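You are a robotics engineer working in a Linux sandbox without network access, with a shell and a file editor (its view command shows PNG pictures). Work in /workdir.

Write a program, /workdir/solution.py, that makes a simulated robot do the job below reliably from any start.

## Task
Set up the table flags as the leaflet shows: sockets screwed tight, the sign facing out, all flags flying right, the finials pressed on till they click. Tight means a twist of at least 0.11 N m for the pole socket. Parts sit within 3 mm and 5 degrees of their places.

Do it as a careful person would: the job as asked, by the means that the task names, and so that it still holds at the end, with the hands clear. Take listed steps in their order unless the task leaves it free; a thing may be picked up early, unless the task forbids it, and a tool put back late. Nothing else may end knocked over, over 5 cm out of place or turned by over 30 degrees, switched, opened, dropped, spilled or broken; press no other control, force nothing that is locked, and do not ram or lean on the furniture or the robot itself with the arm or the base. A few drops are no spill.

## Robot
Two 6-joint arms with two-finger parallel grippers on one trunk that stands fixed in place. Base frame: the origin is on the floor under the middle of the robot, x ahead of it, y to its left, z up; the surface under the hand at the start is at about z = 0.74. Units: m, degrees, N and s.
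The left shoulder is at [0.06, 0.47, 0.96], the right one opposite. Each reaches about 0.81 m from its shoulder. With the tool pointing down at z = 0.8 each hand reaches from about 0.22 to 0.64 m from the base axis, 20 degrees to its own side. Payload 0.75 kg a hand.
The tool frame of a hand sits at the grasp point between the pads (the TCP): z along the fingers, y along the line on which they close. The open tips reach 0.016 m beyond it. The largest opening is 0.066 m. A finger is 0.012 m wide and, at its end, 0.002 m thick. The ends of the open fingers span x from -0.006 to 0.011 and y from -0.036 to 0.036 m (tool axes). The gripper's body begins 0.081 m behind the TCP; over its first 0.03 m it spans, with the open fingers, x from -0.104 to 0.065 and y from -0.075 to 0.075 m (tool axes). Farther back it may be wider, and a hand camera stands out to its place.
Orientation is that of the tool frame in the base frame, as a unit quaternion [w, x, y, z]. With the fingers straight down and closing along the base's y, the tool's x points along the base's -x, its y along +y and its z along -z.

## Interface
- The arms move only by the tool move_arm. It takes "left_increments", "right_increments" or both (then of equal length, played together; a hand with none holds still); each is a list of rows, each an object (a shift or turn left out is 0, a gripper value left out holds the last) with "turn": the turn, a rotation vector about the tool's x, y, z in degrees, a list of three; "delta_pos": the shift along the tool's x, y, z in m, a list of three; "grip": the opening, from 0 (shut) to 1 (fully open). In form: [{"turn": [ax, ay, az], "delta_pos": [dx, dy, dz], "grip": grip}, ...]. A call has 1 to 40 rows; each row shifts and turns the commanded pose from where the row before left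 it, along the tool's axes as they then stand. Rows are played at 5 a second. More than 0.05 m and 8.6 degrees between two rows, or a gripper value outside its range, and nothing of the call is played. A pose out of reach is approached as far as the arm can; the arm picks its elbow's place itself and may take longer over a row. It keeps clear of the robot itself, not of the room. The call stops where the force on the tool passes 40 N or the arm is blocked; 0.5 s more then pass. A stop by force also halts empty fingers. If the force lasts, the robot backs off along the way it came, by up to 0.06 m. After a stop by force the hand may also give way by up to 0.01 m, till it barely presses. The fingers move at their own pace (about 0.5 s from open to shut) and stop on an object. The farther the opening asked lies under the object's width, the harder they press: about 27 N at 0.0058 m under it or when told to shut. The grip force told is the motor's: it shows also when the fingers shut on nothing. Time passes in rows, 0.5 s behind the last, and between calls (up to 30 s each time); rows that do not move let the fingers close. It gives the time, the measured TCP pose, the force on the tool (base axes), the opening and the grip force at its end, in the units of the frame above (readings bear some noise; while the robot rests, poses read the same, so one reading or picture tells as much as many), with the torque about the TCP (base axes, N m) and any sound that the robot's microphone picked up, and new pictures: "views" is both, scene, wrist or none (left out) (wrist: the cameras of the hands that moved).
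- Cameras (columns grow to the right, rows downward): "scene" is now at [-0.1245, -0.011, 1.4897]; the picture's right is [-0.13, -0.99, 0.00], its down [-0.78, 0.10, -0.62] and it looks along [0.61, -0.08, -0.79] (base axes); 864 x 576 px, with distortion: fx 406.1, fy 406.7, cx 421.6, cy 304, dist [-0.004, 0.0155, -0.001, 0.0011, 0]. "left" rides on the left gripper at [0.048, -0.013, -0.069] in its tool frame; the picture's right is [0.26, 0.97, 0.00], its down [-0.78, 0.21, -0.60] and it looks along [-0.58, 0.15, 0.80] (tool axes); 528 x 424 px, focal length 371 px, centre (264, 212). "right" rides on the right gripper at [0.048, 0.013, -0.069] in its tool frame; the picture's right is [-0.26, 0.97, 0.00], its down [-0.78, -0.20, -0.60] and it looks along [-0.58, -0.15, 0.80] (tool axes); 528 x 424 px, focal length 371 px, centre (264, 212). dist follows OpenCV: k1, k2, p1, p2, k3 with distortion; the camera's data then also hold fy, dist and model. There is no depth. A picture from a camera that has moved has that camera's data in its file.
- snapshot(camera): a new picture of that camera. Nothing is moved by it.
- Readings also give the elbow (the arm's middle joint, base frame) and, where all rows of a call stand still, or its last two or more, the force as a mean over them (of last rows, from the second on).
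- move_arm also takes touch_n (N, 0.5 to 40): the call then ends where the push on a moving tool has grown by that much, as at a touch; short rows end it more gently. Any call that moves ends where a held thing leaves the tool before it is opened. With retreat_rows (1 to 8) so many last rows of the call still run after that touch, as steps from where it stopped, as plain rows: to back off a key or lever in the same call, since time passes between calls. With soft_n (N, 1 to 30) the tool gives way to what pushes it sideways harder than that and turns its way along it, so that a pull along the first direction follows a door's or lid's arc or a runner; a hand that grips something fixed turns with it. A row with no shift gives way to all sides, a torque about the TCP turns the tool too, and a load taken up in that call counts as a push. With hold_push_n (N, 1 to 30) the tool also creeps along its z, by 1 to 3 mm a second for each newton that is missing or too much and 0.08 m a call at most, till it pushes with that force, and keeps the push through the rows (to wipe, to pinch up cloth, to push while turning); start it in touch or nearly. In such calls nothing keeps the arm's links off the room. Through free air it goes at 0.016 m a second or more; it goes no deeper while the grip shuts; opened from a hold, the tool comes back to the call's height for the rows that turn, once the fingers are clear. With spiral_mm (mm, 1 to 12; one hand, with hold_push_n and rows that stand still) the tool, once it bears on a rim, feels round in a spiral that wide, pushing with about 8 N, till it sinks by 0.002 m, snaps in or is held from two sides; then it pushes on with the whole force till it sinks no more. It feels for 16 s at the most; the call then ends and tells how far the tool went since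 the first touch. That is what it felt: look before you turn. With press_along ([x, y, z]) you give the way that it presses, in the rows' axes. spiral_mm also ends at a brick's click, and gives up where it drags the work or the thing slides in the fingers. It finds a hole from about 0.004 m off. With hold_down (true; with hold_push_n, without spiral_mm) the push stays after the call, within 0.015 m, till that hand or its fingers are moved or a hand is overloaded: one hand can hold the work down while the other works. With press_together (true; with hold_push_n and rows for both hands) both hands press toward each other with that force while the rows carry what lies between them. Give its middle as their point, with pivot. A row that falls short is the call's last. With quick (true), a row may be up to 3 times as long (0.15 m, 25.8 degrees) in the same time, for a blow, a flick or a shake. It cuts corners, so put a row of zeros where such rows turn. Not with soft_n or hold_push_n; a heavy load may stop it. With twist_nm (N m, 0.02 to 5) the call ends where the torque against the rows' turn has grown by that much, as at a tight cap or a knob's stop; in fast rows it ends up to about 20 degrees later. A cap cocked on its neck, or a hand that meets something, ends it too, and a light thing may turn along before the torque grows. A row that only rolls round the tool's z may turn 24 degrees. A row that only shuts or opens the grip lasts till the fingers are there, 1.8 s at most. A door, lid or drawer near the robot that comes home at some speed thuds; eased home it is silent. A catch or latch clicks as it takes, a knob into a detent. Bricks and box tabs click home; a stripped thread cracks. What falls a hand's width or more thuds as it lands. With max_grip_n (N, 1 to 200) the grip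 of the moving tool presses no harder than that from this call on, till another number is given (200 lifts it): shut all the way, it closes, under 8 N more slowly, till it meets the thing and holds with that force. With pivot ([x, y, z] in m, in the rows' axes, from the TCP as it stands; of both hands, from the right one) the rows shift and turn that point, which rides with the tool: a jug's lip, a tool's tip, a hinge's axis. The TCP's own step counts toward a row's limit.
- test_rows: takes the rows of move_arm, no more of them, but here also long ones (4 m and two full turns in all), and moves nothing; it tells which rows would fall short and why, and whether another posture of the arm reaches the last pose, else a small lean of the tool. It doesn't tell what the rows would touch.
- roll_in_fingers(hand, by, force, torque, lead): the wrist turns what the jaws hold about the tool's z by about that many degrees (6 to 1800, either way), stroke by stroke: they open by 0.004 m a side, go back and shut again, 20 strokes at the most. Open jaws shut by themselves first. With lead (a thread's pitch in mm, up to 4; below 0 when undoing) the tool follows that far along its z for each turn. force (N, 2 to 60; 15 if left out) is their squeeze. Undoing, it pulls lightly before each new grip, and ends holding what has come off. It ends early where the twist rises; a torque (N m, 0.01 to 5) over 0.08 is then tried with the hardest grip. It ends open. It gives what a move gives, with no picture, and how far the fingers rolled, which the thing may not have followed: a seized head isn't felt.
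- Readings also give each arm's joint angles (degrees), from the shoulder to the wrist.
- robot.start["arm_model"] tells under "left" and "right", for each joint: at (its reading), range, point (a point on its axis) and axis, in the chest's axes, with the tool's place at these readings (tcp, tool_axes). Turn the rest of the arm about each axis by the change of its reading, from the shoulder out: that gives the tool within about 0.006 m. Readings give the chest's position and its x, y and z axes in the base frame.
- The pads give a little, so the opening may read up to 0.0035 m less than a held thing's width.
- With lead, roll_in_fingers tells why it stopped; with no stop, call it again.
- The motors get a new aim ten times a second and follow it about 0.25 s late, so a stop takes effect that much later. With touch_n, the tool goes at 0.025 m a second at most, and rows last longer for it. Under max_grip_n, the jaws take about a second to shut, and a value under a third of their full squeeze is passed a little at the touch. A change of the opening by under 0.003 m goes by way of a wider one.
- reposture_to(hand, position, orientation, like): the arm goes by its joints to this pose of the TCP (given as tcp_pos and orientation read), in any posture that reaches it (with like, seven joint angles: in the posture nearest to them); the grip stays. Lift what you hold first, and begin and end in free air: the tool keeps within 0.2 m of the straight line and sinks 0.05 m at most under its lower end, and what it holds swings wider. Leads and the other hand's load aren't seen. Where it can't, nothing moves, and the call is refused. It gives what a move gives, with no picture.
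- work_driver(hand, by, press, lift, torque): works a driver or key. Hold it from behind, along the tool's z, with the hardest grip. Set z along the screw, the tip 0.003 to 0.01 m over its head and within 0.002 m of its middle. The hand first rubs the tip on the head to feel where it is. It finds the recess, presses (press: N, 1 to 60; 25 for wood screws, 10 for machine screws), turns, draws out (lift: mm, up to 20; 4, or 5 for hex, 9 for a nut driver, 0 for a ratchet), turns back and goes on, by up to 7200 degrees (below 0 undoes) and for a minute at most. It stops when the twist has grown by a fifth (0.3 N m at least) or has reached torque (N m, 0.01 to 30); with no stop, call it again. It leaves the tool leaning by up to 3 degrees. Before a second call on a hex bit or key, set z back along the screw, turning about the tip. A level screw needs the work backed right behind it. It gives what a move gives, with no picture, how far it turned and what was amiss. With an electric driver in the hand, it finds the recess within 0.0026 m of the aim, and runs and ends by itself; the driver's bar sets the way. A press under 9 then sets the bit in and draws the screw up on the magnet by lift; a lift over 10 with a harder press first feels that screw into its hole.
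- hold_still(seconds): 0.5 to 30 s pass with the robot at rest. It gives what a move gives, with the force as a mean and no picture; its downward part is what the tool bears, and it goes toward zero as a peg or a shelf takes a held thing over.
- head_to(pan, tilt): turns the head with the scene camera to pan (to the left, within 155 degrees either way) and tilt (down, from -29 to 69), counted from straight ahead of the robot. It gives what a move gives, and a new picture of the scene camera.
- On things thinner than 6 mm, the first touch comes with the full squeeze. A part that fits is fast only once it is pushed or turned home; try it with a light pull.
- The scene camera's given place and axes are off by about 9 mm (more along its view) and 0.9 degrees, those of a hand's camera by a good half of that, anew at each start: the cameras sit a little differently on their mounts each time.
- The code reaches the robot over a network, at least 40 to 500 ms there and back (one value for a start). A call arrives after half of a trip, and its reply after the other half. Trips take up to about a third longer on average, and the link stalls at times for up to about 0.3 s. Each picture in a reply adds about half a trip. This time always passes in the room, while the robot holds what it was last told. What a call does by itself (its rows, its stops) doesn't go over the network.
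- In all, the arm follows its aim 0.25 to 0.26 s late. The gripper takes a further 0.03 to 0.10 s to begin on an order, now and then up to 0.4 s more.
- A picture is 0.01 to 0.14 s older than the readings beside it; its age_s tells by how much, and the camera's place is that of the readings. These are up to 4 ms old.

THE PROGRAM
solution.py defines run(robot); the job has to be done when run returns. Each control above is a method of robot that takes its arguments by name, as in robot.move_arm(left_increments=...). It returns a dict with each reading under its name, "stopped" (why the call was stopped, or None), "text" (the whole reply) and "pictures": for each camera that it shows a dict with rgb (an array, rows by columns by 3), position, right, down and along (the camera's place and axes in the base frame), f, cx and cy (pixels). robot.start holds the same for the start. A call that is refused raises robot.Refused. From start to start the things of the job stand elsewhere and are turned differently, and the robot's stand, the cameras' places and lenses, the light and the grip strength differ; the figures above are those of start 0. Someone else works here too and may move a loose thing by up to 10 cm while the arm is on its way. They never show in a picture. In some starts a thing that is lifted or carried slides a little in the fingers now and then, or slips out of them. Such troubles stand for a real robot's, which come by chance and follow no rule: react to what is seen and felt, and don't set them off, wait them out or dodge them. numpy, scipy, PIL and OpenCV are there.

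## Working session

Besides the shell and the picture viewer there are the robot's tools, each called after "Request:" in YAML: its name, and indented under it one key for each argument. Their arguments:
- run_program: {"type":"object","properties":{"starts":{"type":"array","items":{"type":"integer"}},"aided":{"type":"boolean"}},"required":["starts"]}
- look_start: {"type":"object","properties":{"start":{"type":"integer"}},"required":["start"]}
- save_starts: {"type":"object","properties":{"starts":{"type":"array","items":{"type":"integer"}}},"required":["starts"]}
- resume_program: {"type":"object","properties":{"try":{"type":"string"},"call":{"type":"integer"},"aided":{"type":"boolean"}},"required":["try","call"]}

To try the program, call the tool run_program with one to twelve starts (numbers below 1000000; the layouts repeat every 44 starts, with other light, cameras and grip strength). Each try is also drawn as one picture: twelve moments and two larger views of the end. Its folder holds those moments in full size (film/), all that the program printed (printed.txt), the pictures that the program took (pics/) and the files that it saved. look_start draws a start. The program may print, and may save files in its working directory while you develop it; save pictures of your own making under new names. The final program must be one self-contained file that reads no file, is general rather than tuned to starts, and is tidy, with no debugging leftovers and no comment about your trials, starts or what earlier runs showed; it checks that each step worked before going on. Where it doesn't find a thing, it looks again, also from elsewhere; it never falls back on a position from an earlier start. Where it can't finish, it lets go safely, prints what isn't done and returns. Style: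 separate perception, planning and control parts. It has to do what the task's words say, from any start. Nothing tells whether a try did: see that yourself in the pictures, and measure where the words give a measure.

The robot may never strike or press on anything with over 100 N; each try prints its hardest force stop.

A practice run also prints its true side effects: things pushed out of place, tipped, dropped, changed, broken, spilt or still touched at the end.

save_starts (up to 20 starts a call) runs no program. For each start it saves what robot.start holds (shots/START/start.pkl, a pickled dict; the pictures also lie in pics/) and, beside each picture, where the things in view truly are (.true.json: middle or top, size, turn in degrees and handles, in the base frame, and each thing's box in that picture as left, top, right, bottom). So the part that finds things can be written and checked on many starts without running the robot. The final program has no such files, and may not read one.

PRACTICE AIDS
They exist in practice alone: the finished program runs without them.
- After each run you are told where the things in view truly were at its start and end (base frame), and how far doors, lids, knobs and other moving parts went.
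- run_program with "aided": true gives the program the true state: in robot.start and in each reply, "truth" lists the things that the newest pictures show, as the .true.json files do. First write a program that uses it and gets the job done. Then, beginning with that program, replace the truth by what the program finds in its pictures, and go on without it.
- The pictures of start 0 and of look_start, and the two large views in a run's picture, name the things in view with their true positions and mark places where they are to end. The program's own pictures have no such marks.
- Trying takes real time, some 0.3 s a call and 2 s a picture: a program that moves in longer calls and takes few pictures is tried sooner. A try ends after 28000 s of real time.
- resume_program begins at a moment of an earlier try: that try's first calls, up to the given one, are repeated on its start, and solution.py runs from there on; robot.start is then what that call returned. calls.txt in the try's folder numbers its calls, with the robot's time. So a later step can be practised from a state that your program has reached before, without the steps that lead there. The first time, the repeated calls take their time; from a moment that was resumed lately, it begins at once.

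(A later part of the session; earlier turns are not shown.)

Request:
run_program:
  starts: [880,883,885,887,889,891,893,895,904,907,921,923]
  aided: false

```text
start 880: the program ran to its end; ended at 1678 s after 999 calls; force stops 0; side effects: none; picture: runs/037_start880/film.png
truly, at the start (base frame, m): flag pole middle [0.538, 0.08, 0.839], turned -90.0 degrees; teal flag middle [0.388, -0.467, 0.784], turned -90.0 degrees; flag pole middle [0.538, 0.142, 0.839], turned -90.0 degrees; orange flag middle [0.538, -0.468, 0.784], turned -90.0 degrees; flag pole middle [0.538, 0.204, 0.839], turned -90.0 degrees; purple flag middle [0.463, -0.467, 0.784], turned -90.0 degrees; welcome sign middle [0.353, -0.23, 0.766], turned -90.0 degrees; pole socket middle [0.427, 0.06, 0.77], turned 111.0 degrees; ball finial middle [0.362, 0.061, 0.763], turned -112.0 degrees; pole socket middle [0.424, 0.126, 0.77], turned 178.0 degrees; ball finial middle [0.289, 0.105, 0.763], turned 13.0 degrees; pole socket middle [0.412, 0.21, 0.77], turned -109.0 degrees; ball finial middle [0.355, 0.237, 0.763], turned -111.0 degrees; flag board middle [0.438, -0.15, 0.759], turned -90.0 degrees; flag plinth middle [0.498, -0.15, 0.765], turned -90.0 degrees
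truly, at the end (base frame, m): flag pole middle [0.511, -0.279, 0.876], turned -28.0 degrees; teal flag middle [0.509, -0.082, 0.916], turned -91.0 degrees; flag pole middle [0.511, -0.154, 0.876], turned 98.0 degrees; orange flag middle [0.51, -0.208, 0.915], turned -90.0 degrees; flag pole middle [0.51, -0.029, 0.876], turned -157.0 degrees; purple flag middle [0.511, -0.332, 0.916], turned -90.0 degrees; welcome sign middle [0.467, -0.152, 0.788], turned -90.0 degrees; pole socket middle [0.51, -0.277, 0.792], turned 40.0 degrees; ball finial middle [0.511, -0.032, 0.973], turned -26.0 degrees; pole socket middle [0.51, -0.152, 0.792], turned -173.0 degrees; ball finial middle [0.511, -0.281, 0.973], turned -37.0 degrees; pole socket middle [0.511, -0.027, 0.792], turned -157.0 degrees; ball finial middle [0.511, -0.157, 0.973], turned 149.0 degrees
The table flags are set up.

start 883: the program ran to its end; ended at 1708 s after 954 calls; force stops 0; side effects: none; picture: runs/037_start883/film.png
truly, at the start (base frame, m): flag pole middle [0.538, 0.28, 0.839], turned -90.0 degrees; teal flag middle [0.388, -0.267, 0.784], turned -90.0 degrees; flag pole middle [0.538, 0.342, 0.839], turned -90.0 degrees; orange flag middle [0.538, -0.268, 0.784], turned -90.0 degrees; flag pole middle [0.538, 0.404, 0.839], turned -90.0 degrees; purple flag middle [0.463, -0.267, 0.784], turned -90.0 degrees; welcome sign middle [0.353, -0.03, 0.766], turned -90.0 degrees; pole socket middle [0.449, 0.248, 0.77], turned 138.0 degrees; ball finial middle [0.258, 0.251, 0.754], turned -144.0 degrees; pole socket middle [0.436, 0.377, 0.77], turned -56.0 degrees; ball finial middle [0.315, 0.396, 0.763], turned 81.0 degrees; pole socket middle [0.376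, 0.428, 0.77], turned 134.0 degrees; ball finial middle [0.285, 0.44, 0.763], turned 33.0 degrees; flag board middle [0.438, 0.05, 0.759], turned -90.0 degrees; flag plinth middle [0.498, 0.05, 0.765], turned -90.0 degrees; flag leaflet middle [0.748, 0.148, 0.873], turned -86.0 degrees
truly, at the end (base frame, m): flag pole middle [0.51, -0.078, 0.876], turned 153.0 degrees; teal flag middle [0.511, 0.12, 0.916], turned -91.0 degrees; flag pole middle [0.511, 0.048, 0.876], turned -129.0 degrees; orange flag middle [0.512, -0.006, 0.915], turned -89.0 degrees; flag pole middle [0.512, 0.173, 0.876], turned -112.0 degrees; purple flag middle [0.51, -0.131, 0.915], turned -91.0 degrees; welcome sign middle [0.467, 0.051, 0.788], turned -90.0 degrees; pole socket middle [0.511, 0.05, 0.792], turned 51.0 degrees; ball finial middle [0.51, -0.081, 0.973], turned -33.0 degrees; pole socket middle [0.51, -0.075, 0.792], turned -27.0 degrees; ball finial middle [0.511, 0.044, 0.973], turned -9.0 degrees; pole socket middle [0.512, 0.175, 0.792], turned 113.0 degrees; ball finial middle [0.512, 0.171, 0.973], turned -57.0 degrees; white lead middle [0.544, -0.54, 0.743]
The table flags are set up.

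start 885: the program ran to its end; ended at 1688 s after 1057 calls; force stops 0; side effects: none; picture: runs/037_start885/film.png
truly, at the start (base frame, m): flag pole middle [0.588, 0.08, 0.839], turned -90.0 degrees; teal flag middle [0.438, -0.467, 0.784], turned -90.0 degrees; flag pole middle [0.588, 0.142, 0.839], turned -90.0 degrees; orange flag middle [0.588, -0.468, 0.784], turned -90.0 degrees; flag pole middle [0.588, 0.204, 0.839], turned -90.0 degrees; purple flag middle [0.513, -0.468, 0.784], turned -90.0 degrees; welcome sign middle [0.403, -0.23, 0.766], turned -90.0 degrees; pole socket middle [0.462, 0.026, 0.77], turned 10.0 degrees; ball finial middle [0.338, 0.118, 0.763], turned 34.0 degrees; pole socket middle [0.483, 0.142, 0.77], turned -90.0 degrees; ball finial middle [0.333, 0.173, 0.763], turned -149.0 degrees; pole socket middle [0.509, 0.238, 0.77], turned 175.0 degrees; ball finial middle [0.423, 0.205, 0.763], turned 104.0 degrees; flag board middle [0.488, -0.15, 0.759], turned -90.0 degrees; flag plinth middle [0.548, -0.15, 0.765], turned -90.0 degrees; flag leaflet middle [0.776, -0.124, 0.873], turned -86.0 degrees
truly, at the end (base frame, m): flag pole middle [0.559, -0.28, 0.876], turned 88.0 degrees; teal flag middle [0.561, -0.082, 0.916], turned -91.0 degrees; flag pole middle [0.56, -0.154, 0.876], turned 105.0 degrees; orange flag middle [0.559, -0.207, 0.916], turned -90.0 degrees; flag pole middle [0.561, -0.029, 0.876], turned -151.0 degrees; purple flag middle [0.558, -0.333, 0.915], turned -91.0 degrees; welcome sign middle [0.516, -0.152, 0.788], turned -91.0 degrees; pole socket middle [0.559, -0.277, 0.792], turned -2.0 degrees; ball finial middle [0.559, -0.283, 0.973], turned -1.0 degrees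; pole socket middle [0.56, -0.152, 0.792], turned -119.0 degrees; ball finial middle [0.56, -0.156, 0.973], turned 173.0 degrees; pole socket middle [0.561, -0.027, 0.792], turned 95.0 degrees; ball finial middle [0.561, -0.032, 0.973], turned 15.0 degrees
The table flags are set up.

start 887: the program ran to its end; ended at 1807 s after 965 calls; force stops 0; side effects: none; picture: runs/037_start887/film.png
truly, at the start (base frame, m): flag pole middle [0.488, 0.23, 0.839], turned -90.0 degrees; teal flag middle [0.338, -0.317, 0.784], turned -90.0 degrees; flag pole middle [0.488, 0.292, 0.839], turned -90.0 degrees; orange flag middle [0.488, -0.317, 0.784], turned -90.0 degrees; flag pole middle [0.488, 0.354, 0.839], turned -90.0 degrees; purple flag middle [0.413, -0.317, 0.784], turned -90.0 degrees; welcome sign middle [0.303, -0.08, 0.766], turned -90.0 degrees; pole socket middle [0.389, 0.208, 0.77], turned -34.0 degrees; ball finial middle [0.299, 0.206, 0.763], turned -172.0 degrees; pole socket middle [0.429, 0.273, 0.77], turned -103.0 degrees; ball finial middle [0.253, 0.255, 0.763], turned -18.0 degrees; pole socket middle [0.354, 0.387, 0.77], turned -91.0 degrees; ball finial middle [0.264, 0.334, 0.763], turned 109.0 degrees; flag plinth middle [0.448, 0.0, 0.765], turned -90.0 degrees; flag board middle [0.388, 0.0, 0.759], turned -90.0 degrees; flag leaflet middle [0.715, 0.039, 0.873], turned -77.0 degrees
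truly, at the end (base frame, m): flag pole middle [0.462, -0.128, 0.876], turned -175.0 degrees; teal flag middle [0.463, 0.07, 0.916], turned -90.0 degrees; flag pole middle [0.462, -0.003, 0.876], turned -144.0 degrees; orange flag middle [0.461, -0.056, 0.915], turned -91.0 degrees; flag pole middle [0.462, 0.123, 0.876], turned -112.0 degrees; purple flag middle [0.463, -0.181, 0.915], turned -89.0 degrees; welcome sign middle [0.418, 0.001, 0.788], turned -90.0 degrees; pole socket middle [0.462, -0.125, 0.792], turned -145.0 degrees; ball finial middle [0.462, -0.131, 0.973], turned 107.0 degrees; pole socket middle [0.462, 0.0, 0.792], turned -174.0 degrees; ball finial middle [0.462, -0.006, 0.973], turned 52.0 degrees; pole socket middle [0.462, 0.125, 0.792], turned -119.0 degrees; ball finial middle [0.463, 0.121, 0.973], turned -169.0 degrees; white lead middle [0.494, -0.59, 0.743]
The table flags are set up.

start 889: the program ran to its end; ended at 1737 s after 963 calls; force stops 0; side effects: none; picture: runs/037_start889/film.png
truly, at the start (base frame, m): flag pole middle [0.488, 0.13, 0.839], turned -90.0 degrees; teal flag middle [0.338, -0.417, 0.784], turned -90.0 degrees; flag pole middle [0.488, 0.192, 0.839], turned -90.0 degrees; orange flag middle [0.488, -0.417, 0.784], turned -90.0 degrees; flag pole middle [0.488, 0.254, 0.839], turned -90.0 degrees; purple flag middle [0.413, -0.417, 0.784], turned -90.0 degrees; welcome sign middle [0.303, -0.18, 0.766], turned -90.0 degrees; pole socket middle [0.356, 0.112, 0.77], turned -70.0 degrees; ball finial middle [0.283, 0.109, 0.763], turned 61.0 degrees; pole socket middle [0.437, 0.163, 0.77], turned -61.0 degrees; ball finial middle [0.295, 0.219, 0.763], turned -136.0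 degrees; pole socket middle [0.455, 0.307, 0.77], turned -43.0 degrees; ball finial middle [0.329, 0.279, 0.763], turned -41.0 degrees; flag plinth middle [0.448, -0.1, 0.765], turned -90.0 degrees; flag board middle [0.388, -0.1, 0.759], turned -90.0 degrees; flag leaflet middle [0.701, -0.138, 0.873], turned -101.0 degrees
truly, at the end (base frame, m): flag pole middle [0.46, -0.225, 0.876], turned 178.0 degrees; teal flag middle [0.459, -0.029, 0.915], turned -89.0 degrees; flag pole middle [0.459, -0.1, 0.876], turned -169.0 degrees; orange flag middle [0.46, -0.154, 0.916], turned -90.0 degrees; flag pole middle [0.458, 0.025, 0.876], turned 36.0 degrees; purple flag middle [0.46, -0.279, 0.915], turned -91.0 degrees; welcome sign middle [0.415, -0.099, 0.788], turned -90.0 degrees; pole socket middle [0.46, -0.223, 0.792], turned -62.0 degrees; ball finial middle [0.46, -0.229, 0.973], turned 20.0 degrees; pole socket middle [0.459, -0.098, 0.792], turned -140.0 degrees; ball finial middle [0.459, -0.103, 0.973], turned -54.0 degrees; pole socket middle [0.458, 0.027, 0.792], turned -84.0 degrees; ball finial middle [0.458, 0.022, 0.973], turned 57.0 degrees
The table flags are set up.

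start 891: the program ran to its end; ended at 1713 s after 1024 calls; force stops 0; side effects: none; picture: runs/037_start891/film.png
truly, at the start (base frame, m): flag pole middle [0.538, 0.08, 0.839], turned -90.0 degrees; teal flag middle [0.388, -0.467, 0.784], turned -90.0 degrees; flag pole middle [0.538, 0.142, 0.839], turned -90.0 degrees; orange flag middle [0.538, -0.467, 0.784], turned -90.0 degrees; flag pole middle [0.538, 0.204, 0.839], turned -90.0 degrees; purple flag middle [0.463, -0.467, 0.784], turned -90.0 degrees; welcome sign middle [0.353, -0.23, 0.766], turned -90.0 degrees; pole socket middle [0.491, 0.113, 0.77], turned -32.0 degrees; ball finial middle [0.422, 0.064, 0.763], turned -79.0 degrees; pole socket middle [0.497, 0.168, 0.77], turned -126.0 degrees; ball finial middle [0.412, 0.128, 0.763], turned 92.0 degrees; pole socket middle [0.537, 0.256, 0.77], turned 94.0 degrees; ball finial middle [0.518, 0.325, 0.754], turned -179.0 degrees; flag board middle [0.438, -0.15, 0.759], turned -90.0 degrees; flag plinth middle [0.498, -0.15, 0.765], turned -90.0 degrees; flag leaflet middle [0.727, -0.103, 0.873], turned -86.0 degrees
truly, at the end (base frame, m): flag pole middle [0.512, -0.278, 0.876], turned -151.0 degrees; teal flag middle [0.512, -0.08, 0.916], turned -91.0 degrees; flag pole middle [0.512, -0.152, 0.876], turned 68.0 degrees; orange flag middle [0.511, -0.205, 0.916], turned -91.0 degrees; flag pole middle [0.513, -0.027, 0.876], turned -53.0 degrees; purple flag middle [0.511, -0.331, 0.916], turned -90.0 degrees; welcome sign middle [0.468, -0.151, 0.788], turned -90.0 degrees; pole socket middle [0.512, -0.275, 0.792], turned -3.0 degrees; ball finial middle [0.512, -0.154, 0.973], turned -169.0 degrees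; pole socket middle [0.512, -0.15, 0.792], turned 144.0 degrees; ball finial middle [0.512, -0.281, 0.973], turned 44.0 degrees; pole socket middle [0.513, -0.025, 0.792], turned 115.0 degrees; ball finial middle [0.513, -0.029, 0.973], turned -129.0 degrees; flag board middle [0.438, -0.15, 0.759], turned -90.0 degrees
putting the right pole in: the right arm was stopped: out of reach
The table flags are set up.

start 893: the program ran to its end; ended at 1882 s after 1057 calls; force stops 0; side effects: none; picture: runs/037_start893/film.png
truly, at the start (base frame, m): flag pole middle [0.538, 0.08, 0.839], turned -90.0 degrees; teal flag middle [0.388, -0.467, 0.784], turned -90.0 degrees; flag pole middle [0.538, 0.142, 0.839], turned -90.0 degrees; orange flag middle [0.538, -0.468, 0.784], turned -90.0 degrees; flag pole middle [0.538, 0.204, 0.839], turned -90.0 degrees; purple flag middle [0.463, -0.467, 0.784], turned -90.0 degrees; welcome sign middle [0.353, -0.23, 0.766], turned -90.0 degrees; pole socket middle [0.498, 0.047, 0.77], turned -31.0 degrees; ball finial middle [0.399, 0.026, 0.763], turned -106.0 degrees; pole socket middle [0.445, 0.128, 0.77], turned -166.0 degrees; ball finial middle [0.386, 0.151, 0.763], turned 8.0 degrees; pole socket middle [0.492, 0.258, 0.77], turned -37.0 degrees; ball finial middle [0.318, 0.192, 0.763], turned 168.0 degrees; flag board middle [0.438, -0.15, 0.759], turned -90.0 degrees; flag plinth middle [0.498, -0.15, 0.765], turned -90.0 degrees
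truly, at the end (base frame, m): flag pole middle [0.512, -0.277, 0.876], turned 179.0 degrees; teal flag middle [0.511, -0.081, 0.916], turned -91.0 degrees; flag pole middle [0.512, -0.152, 0.876], turned 104.0 degrees; orange flag middle [0.514, -0.206, 0.916], turned -88.0 degrees; flag pole middle [0.512, -0.027, 0.876], turned -47.0 degrees; purple flag middle [0.513, -0.331, 0.916], turned -90.0 degrees; welcome sign middle [0.468, -0.15, 0.788], turned -90.0 degrees; pole socket middle [0.512, -0.275, 0.792], turned -90.0 degrees; ball finial middle [0.512, -0.156, 0.973], turned -174.0 degrees; pole socket middle [0.511, -0.15, 0.792], turned 134.0 degrees; ball finial middle [0.513, -0.28, 0.973], turned -54.0 degrees; pole socket middle [0.511, -0.025, 0.792], turned -18.0 degrees; ball finial middle [0.512, -0.031, 0.973], turned 138.0 degrees; flag board middle [0.438, -0.15, 0.759], turned -90.0 degrees; flag plinth middle [0.497, -0.15, 0.765], turned -90.0 degrees
The table flags are set up.

start 895: the program ran to its end; ended at 1854 s after 1014 calls; force stops 0; side effects: none; picture: runs/037_start895/film.png
truly, at the start (base frame, m): flag pole middle [0.488, 0.18, 0.839], turned -90.0 degrees; teal flag middle [0.338, -0.367, 0.784], turned -90.0 degrees; flag pole middle [0.488, 0.242, 0.839], turned -90.0 degrees; orange flag middle [0.488, -0.367, 0.784], turned -90.0 degrees; flag pole middle [0.488, 0.304, 0.839], turned -90.0 degrees; purple flag middle [0.413, -0.367, 0.784], turned -90.0 degrees; welcome sign middle [0.303, -0.13, 0.766], turned -90.0 degrees; pole socket middle [0.435, 0.168, 0.77], turned -60.0 degrees; ball finial middle [0.322, 0.162, 0.763], turned -4.0 degrees; pole socket middle [0.368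, 0.23, 0.77], turned 14.0 degrees; ball finial middle [0.27, 0.276, 0.763], turned 150.0 degrees; pole socket middle [0.439, 0.345, 0.77], turned 29.0 degrees; ball finial middle [0.245, 0.349, 0.763], turned -15.0 degrees; flag board middle [0.388, -0.05, 0.759], turned -90.0 degrees; flag plinth middle [0.448, -0.05, 0.765], turned -90.0 degrees
truly, at the end (base frame, m): flag pole middle [0.458, -0.179, 0.876], turned 171.0 degrees; teal flag middle [0.458, 0.018, 0.916], turned -91.0 degrees; flag pole middle [0.459, -0.054, 0.876], turned -157.0 degrees; orange flag middle [0.458, -0.107, 0.916], turned -91.0 degrees; flag pole middle [0.46, 0.072, 0.876], turned -121.0 degrees; purple flag middle [0.458, -0.232, 0.916], turned -90.0 degrees; welcome sign middle [0.416, -0.052, 0.788], turned -90.0 degrees; pole socket middle [0.459, -0.177, 0.792], turned -134.0 degrees; ball finial middle [0.457, -0.181, 0.973], turned -52.0 degrees; pole socket middle [0.459, -0.052, 0.792], turned -59.0 degrees; ball finial middle [0.459, -0.056, 0.973], turned -140.0 degrees; pole socket middle [0.46, 0.073, 0.792], turned -10.0 degrees; ball finial middle [0.46, 0.069, 0.973], turned 66.0 degrees
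The table flags are set up.

start 904: the program ran to its end; ended at 499 s after 276 calls; force stops 0; side effects: none; picture: runs/037_start904/film.png
truly, at the start (base frame, m): flag pole middle [0.588, 0.18, 0.839], turned -90.0 degrees; teal flag middle [0.438, -0.367, 0.784], turned -90.0 degrees; flag pole middle [0.588, 0.242, 0.839], turned -90.0 degrees; orange flag middle [0.588, -0.368, 0.784], turned -90.0 degrees; flag pole middle [0.588, 0.304, 0.839], turned -90.0 degrees; purple flag middle [0.513, -0.368, 0.784], turned -90.0 degrees; welcome sign middle [0.403, -0.13, 0.766], turned -90.0 degrees; pole socket middle [0.499, 0.187, 0.77], turned -128.0 degrees; ball finial middle [0.411, 0.138, 0.763], turned 59.0 degrees; pole socket middle [0.481, 0.234, 0.77], turned -177.0 degrees; ball finial middle [0.305, 0.241, 0.754], turned -47.0 degrees; pole socket middle [0.442, 0.306, 0.77], turned -86.0 degrees; ball finial middle [0.365, 0.404, 0.754], turned 64.0 degrees; flag board middle [0.488, -0.05, 0.759], turned -90.0 degrees; flag plinth middle [0.548, -0.05, 0.765], turned -90.0 degrees
truly, at the end (base frame, m): flag pole middle [0.588, 0.18, 0.839], turned -90.0 degrees; teal flag middle [0.438, -0.368, 0.784], turned -90.0 degrees; flag pole middle [0.588, 0.242, 0.839], turned -90.0 degrees; orange flag middle [0.588, -0.368, 0.784], turned -90.0 degrees; flag pole middle [0.588, 0.304, 0.839], turned -90.0 degrees; purple flag middle [0.513, -0.368, 0.784], turned -90.0 degrees; welcome sign middle [0.403, -0.13, 0.766], turned -90.0 degrees; pole socket middle [0.538, -0.181, 0.792], turned -165.0 degrees; ball finial middle [0.411, 0.138, 0.763], turned 59.0 degrees; pole socket middle [0.481, 0.234, 0.77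], turned -177.0 degrees; ball finial middle [0.305, 0.241, 0.754], turned -47.0 degrees; pole socket middle [0.442, 0.306, 0.77], turned -86.0 degrees; ball finial middle [0.365, 0.404, 0.754], turned 64.0 degrees
screwing the right socket tight: the right arm was stopped: stopped in row 16 (right hand): the held thing left the tool; the commanded pose is now the measured one
screwing the right socket tight: the fingers missed the socket
screwing the right socket tight: the fingers missed the socket
screwing the right socket tight: the fingers missed the socket
screwing the right socket tight: the fingers missed the socket
Not done: screwing the right socket tight; putting the middle socket on; screwing the middle socket tight; putting the left socket on; screwing the left socket tight; putting the sign in; putting the right pole in; putting the middle pole in; putting the left pole in; putting the right flag on; putting the middle flag on; putting the left flag on; pressing the right finial on; pressing the middle finial on; pressing the left finial on; setting the flags to fly right

start 907: the program ran to its end; ended at 2368 s after 1202 calls; force stops 0; side effects: none; picture: runs/037_start907/film.png
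truly, at the start (base frame, m): flag pole middle [0.588, 0.23, 0.839], turned -90.0 degrees; teal flag middle [0.438, -0.317, 0.784], turned -90.0 degrees; flag pole middle [0.588, 0.292, 0.839], turned -90.0 degrees; orange flag middle [0.588, -0.317, 0.784], turned -90.0 degrees; flag pole middle [0.588, 0.354, 0.839], turned -90.0 degrees; purple flag middle [0.513, -0.317, 0.784], turned -90.0 degrees; welcome sign middle [0.403, -0.08, 0.766], turned -90.0 degrees; pole socket middle [0.498, 0.247, 0.77], turned 86.0 degrees; ball finial middle [0.427, 0.255, 0.763], turned -155.0 degrees; pole socket middle [0.549, 0.306, 0.77], turned -123.0 degrees; ball finial middle [0.358, 0.283, 0.763], turned -113.0 degrees; pole socket middle [0.403, 0.435, 0.761], turned 105.0 degrees; ball finial middle [0.391, 0.336, 0.763], turned 102.0 degrees; flag board middle [0.488, 0.0, 0.759], turned -90.0 degrees; flag plinth middle [0.548, 0.0, 0.765], turned -90.0 degrees
truly, at the end (base frame, m): flag pole middle [0.563, -0.126, 0.876], turned 87.0 degrees; teal flag middle [0.561, 0.071, 0.916], turned -90.0 degrees; flag pole middle [0.562, -0.001, 0.876], turned -165.0 degrees; orange flag middle [0.562, -0.054, 0.916], turned -90.0 degrees; flag pole middle [0.561, 0.124, 0.876], turned -139.0 degrees; purple flag middle [0.562, -0.179, 0.916], turned -90.0 degrees; welcome sign middle [0.518, 0.001, 0.788], turned -90.0 degrees; pole socket middle [0.563, -0.124, 0.792], turned 47.0 degrees; ball finial middle [0.562, -0.128, 0.973], turned 127.0 degrees; pole socket middle [0.562, 0.001, 0.792], turned 158.0 degrees; ball finial middle [0.562, -0.003, 0.973], turned 147.0 degrees; pole socket middle [0.561, 0.126, 0.792], turned 22.0 degrees; ball finial middle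 [0.561, 0.122, 0.973], turned -179.0 degrees
The table flags are set up.

start 921: the program ran to its end; ended at 2145 s after 1085 calls; force stops 0; side effects: none; picture: runs/037_start921/film.png
truly, at the start (base frame, m): flag pole middle [0.538, 0.18, 0.839], turned -90.0 degrees; teal flag middle [0.388, -0.367, 0.784], turned -90.0 degrees; flag pole middle [0.538, 0.242, 0.839], turned -90.0 degrees; orange flag middle [0.538, -0.367, 0.784], turned -90.0 degrees; flag pole middle [0.538, 0.304, 0.839], turned -90.0 degrees; purple flag middle [0.463, -0.367, 0.784], turned -90.0 degrees; welcome sign middle [0.353, -0.13, 0.766], turned -90.0 degrees; pole socket middle [0.449, 0.146, 0.77], turned -25.0 degrees; ball finial middle [0.285, 0.214, 0.763], turned 170.0 degrees; pole socket middle [0.458, 0.244, 0.77], turned -24.0 degrees; ball finial middle [0.267, 0.284, 0.751], turned -37.0 degrees; pole socket middle [0.516, 0.411, 0.761], turned 145.0 degrees; ball finial middle [0.404, 0.307, 0.763], turned -143.0 degrees; flag board middle [0.438, -0.05, 0.759], turned -90.0 degrees; flag plinth middle [0.498, -0.05, 0.765], turned -90.0 degrees
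truly, at the end (base frame, m): flag pole middle [0.509, -0.176, 0.876], turned -109.0 degrees; teal flag middle [0.508, 0.019, 0.915], turned -90.0 degrees; flag pole middle [0.509, -0.052, 0.876], turned -171.0 degrees; orange flag middle [0.509, -0.105, 0.916], turned -90.0 degrees; flag pole middle [0.509, 0.073, 0.876], turned -144.0 degrees; purple flag middle [0.508, -0.23, 0.916], turned -92.0 degrees; welcome sign middle [0.466, -0.05, 0.788], turned -90.0 degrees; pole socket middle [0.509, -0.175, 0.792], turned -88.0 degrees; ball finial middle [0.509, -0.179, 0.973], turned 89.0 degrees; pole socket middle [0.509, -0.05, 0.792], turned -114.0 degrees; ball finial middle [0.508, 0.07, 0.973], turned -82.0 degrees; pole socket middle [0.509, 0.075, 0.792], turned 96.0 degrees; ball finial middle [0.509, -0.055, 0.973], turned 108.0 degrees
pressing the left finial on: the finial is not where it was
pressing the left finial on: the finial is not where it was
The table flags are set up.

start 923: the program ran to its end; ended at 1854 s after 1173 calls; force stops 0; side effects: none; picture: runs/037_start923/film.png
truly, at the start (base frame, m): flag pole middle [0.588, 0.13, 0.839], turned -90.0 degrees; teal flag middle [0.438, -0.417, 0.784], turned -90.0 degrees; flag pole middle [0.588, 0.192, 0.839], turned -90.0 degrees; orange flag middle [0.588, -0.418, 0.784], turned -90.0 degrees; flag pole middle [0.588, 0.254, 0.839], turned -90.0 degrees; purple flag middle [0.513, -0.418, 0.784], turned -90.0 degrees; welcome sign middle [0.403, -0.18, 0.766], turned -90.0 degrees; pole socket middle [0.527, 0.15, 0.77], turned -91.0 degrees; ball finial middle [0.444, 0.17, 0.763], turned 127.0 degrees; pole socket middle [0.483, 0.192, 0.77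], turned -90.0 degrees; ball finial middle [0.315, 0.22, 0.751], turned -39.0 degrees; pole socket middle [0.485, 0.291, 0.77], turned -149.0 degrees; ball finial middle [0.467, 0.399, 0.754], turned 68.0 degrees; flag board middle [0.488, -0.1, 0.759], turned -90.0 degrees; flag plinth middle [0.548, -0.1, 0.765], turned -90.0 degrees
truly, at the end (base frame, m): flag pole middle [0.559, -0.226, 0.876], turned 91.0 degrees; teal flag middle [0.556, -0.03, 0.916], turned -90.0 degrees; flag pole middle [0.558, -0.102, 0.876], turned 160.0 degrees; orange flag middle [0.557, -0.155, 0.916], turned -91.0 degrees; flag pole middle [0.557, 0.024, 0.876], turned -157.0 degrees; purple flag middle [0.559, -0.28, 0.916], turned -89.0 degrees; welcome sign middle [0.514, -0.1, 0.788], turned -89.0 degrees; pole socket middle [0.559, -0.224, 0.792], turned 146.0 degrees; ball finial middle [0.559, -0.229, 0.973], turned 70.0 degrees; pole socket middle [0.558, -0.099, 0.792], turned -140.0 degrees; ball finial middle [0.556, 0.021, 0.973], turned -74.0 degrees; pole socket middle [0.557, 0.026, 0.792], turned 140.0 degrees; ball finial middle [0.558, -0.105, 0.973], turned -42.0 degrees
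The table flags are set up.
```

View /workdir/runs/037_start904/film.png

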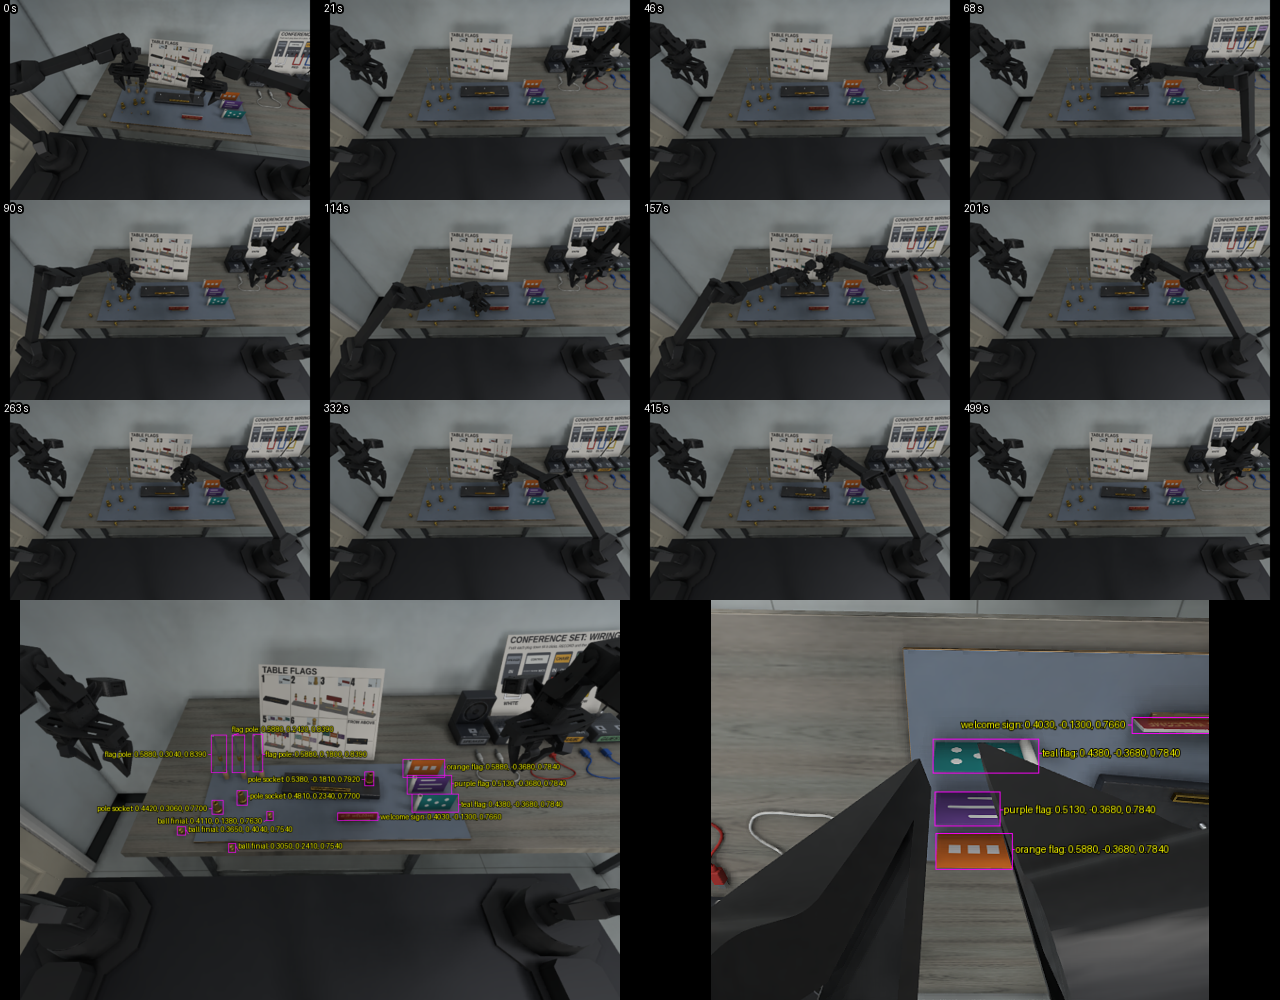

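```bash
cd /workdir && ls runs/037_start904 runs/037_start904/film && ls runs/037_start904/pics | grep png | tail -40 && tail -90 runs/037_start904/calls.txt | cut -c1-260
```

```text
runs/037_start904:
calls.txt
film
film.png
pics
printed.txt
solution.py

runs/037_start904/film:
00_0s.png
01_21s.png
02_46s.png
03_68s.png
04_90s.png
05_114s.png
06_157s.png
07_201s.png
08_263s.png
09_332s.png
10_415s.png
11_499s.png
040_right.png
044_right.png
048_right.png
052_scene.png
056_left.png
060_left.png
062_left.png
070_left.png
073_left.png
092_right.png
094_right.png
099_right.png
103_right.png
107_right.png
108_left.png
114_right.png
115_left.png
121_right.png
122_left.png
133_right.png
139_right.png
141_right.png
189_right.png
191_right.png
236_right.png
238_right.png
243_right.png
245_right.png
257_right.png
259_right.png
263_right.png
265_right.png
280_right.png
282_right.png
286_right.png
288_right.png
300_right.png
302_right.png
306_right.png
309_right.png
187 361.8 s reposture_to
188 362.8 s move_arm
189 364.1 s move_arm
190 365.5 s move_arm
191 366.7 s move_arm
192 372.5 s move_arm
193 373.7 s move_arm
194 374.6 s reposture_to
195 376.0 s move_arm
196 380.3 s move_arm
197 381.2 s reposture_to
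198 386.1 s move_arm
199 387.1 s reposture_to
200 388.0 s move_arm
201 389.4 s move_arm
202 390.4 s move_arm
203 391.9 s move_arm
204 392.8 s move_arm
205 394.0 s move_arm
206 394.9 s move_arm
207 396.1 s move_arm
208 397.1 s move_arm
209 398.4 s move_arm
210 399.8 s move_arm
211 400.9 s move_arm
212 402.1 s move_arm
213 403.2 s move_arm
214 404.6 s move_arm
215 408.8 s move_arm
216 409.8 s reposture_to
217 414.9 s move_arm
218 415.9 s reposture_to
219 416.8 s move_arm
220 418.4 s move_arm
221 419.4 s move_arm
222 420.8 s move_arm
223 421.8 s move_arm
224 422.9 s move_arm
225 423.9 s move_arm
226 425.1 s move_arm
227 426.1 s move_arm
228 427.3 s move_arm
229 428.9 s move_arm
230 430.0 s move_arm
231 431.2 s move_arm
232 432.3 s move_arm
233 433.5 s move_arm
234 434.6 s move_arm
235 435.8 s move_arm
236 437.2 s move_arm
237 441.4 s move_arm
238 442.4 s reposture_to
239 447.2 s move_arm
240 448.2 s reposture_to
241 449.1 s move_arm
242 450.7 s move_arm
243 451.6 s move_arm
244 453.0 s move_arm
245 454.0 s move_arm
246 455.1 s move_arm
247 456.1 s move_arm
248 457.3 s move_arm
249 458.3 s move_arm
250 459.5 s move_arm
251 460.9 s move_arm
252 462.1 s move_arm
253 463.2 s move_arm
254 464.4 s move_arm
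255 465.8 s move_arm
256 470.0 s move_arm
257 471.0 s reposture_to
258 475.7 s move_arm
259 476.6 s reposture_to
260 477.6 s move_arm
261 479.2 s move_arm
262 480.1 s move_arm
263 481.5 s move_arm
264 482.4 s move_arm
265 483.4 s move_arm
266 484.3 s move_arm
267 485.5 s move_arm
268 486.5 s move_arm
269 487.7 s move_arm
270 489.1 s move_arm
271 490.3 s move_arm
272 491.4 s move_arm
273 492.6 s move_arm
274 494.0 s move_arm
275 498.4 s move_arm
276 499.4 s reposture_to
```

```bash
cd /workdir; cat build.sh; ls dev
```

```text
#!/bin/bash
# build.sh [devtail...]: joins the parts into solution.py; lines ending in #dev are dropped from the clean build
cd /workdir; cat $(LC_ALL=C ls dev/p[0-8]*.py) > full.py; grep -v '#dev$' full.py > lib.py
if [ -n "$1" ]; then cat full.py dev/devtools.py "$@" > solution.py; else cp lib.py solution.py; fi
python3 -c "import ast;ast.parse(open('solution.py').read());ast.parse(open('lib.py').read())"
devtools.py
p0_geometry.py
p1_kit.py
p2_perception.py
p2z_survey.py
p3_planning.py
p3z_grasps.py
p4_control.py
p5_skills.py
p6_job.py
x1.py
x10.py
x11.py
x12.py
x13.py
x14.py
x2.py
x3.py
x4.py
x5.py
x6.py
x7.py
x8.py
x9.py
xall.py
xbase.py
```

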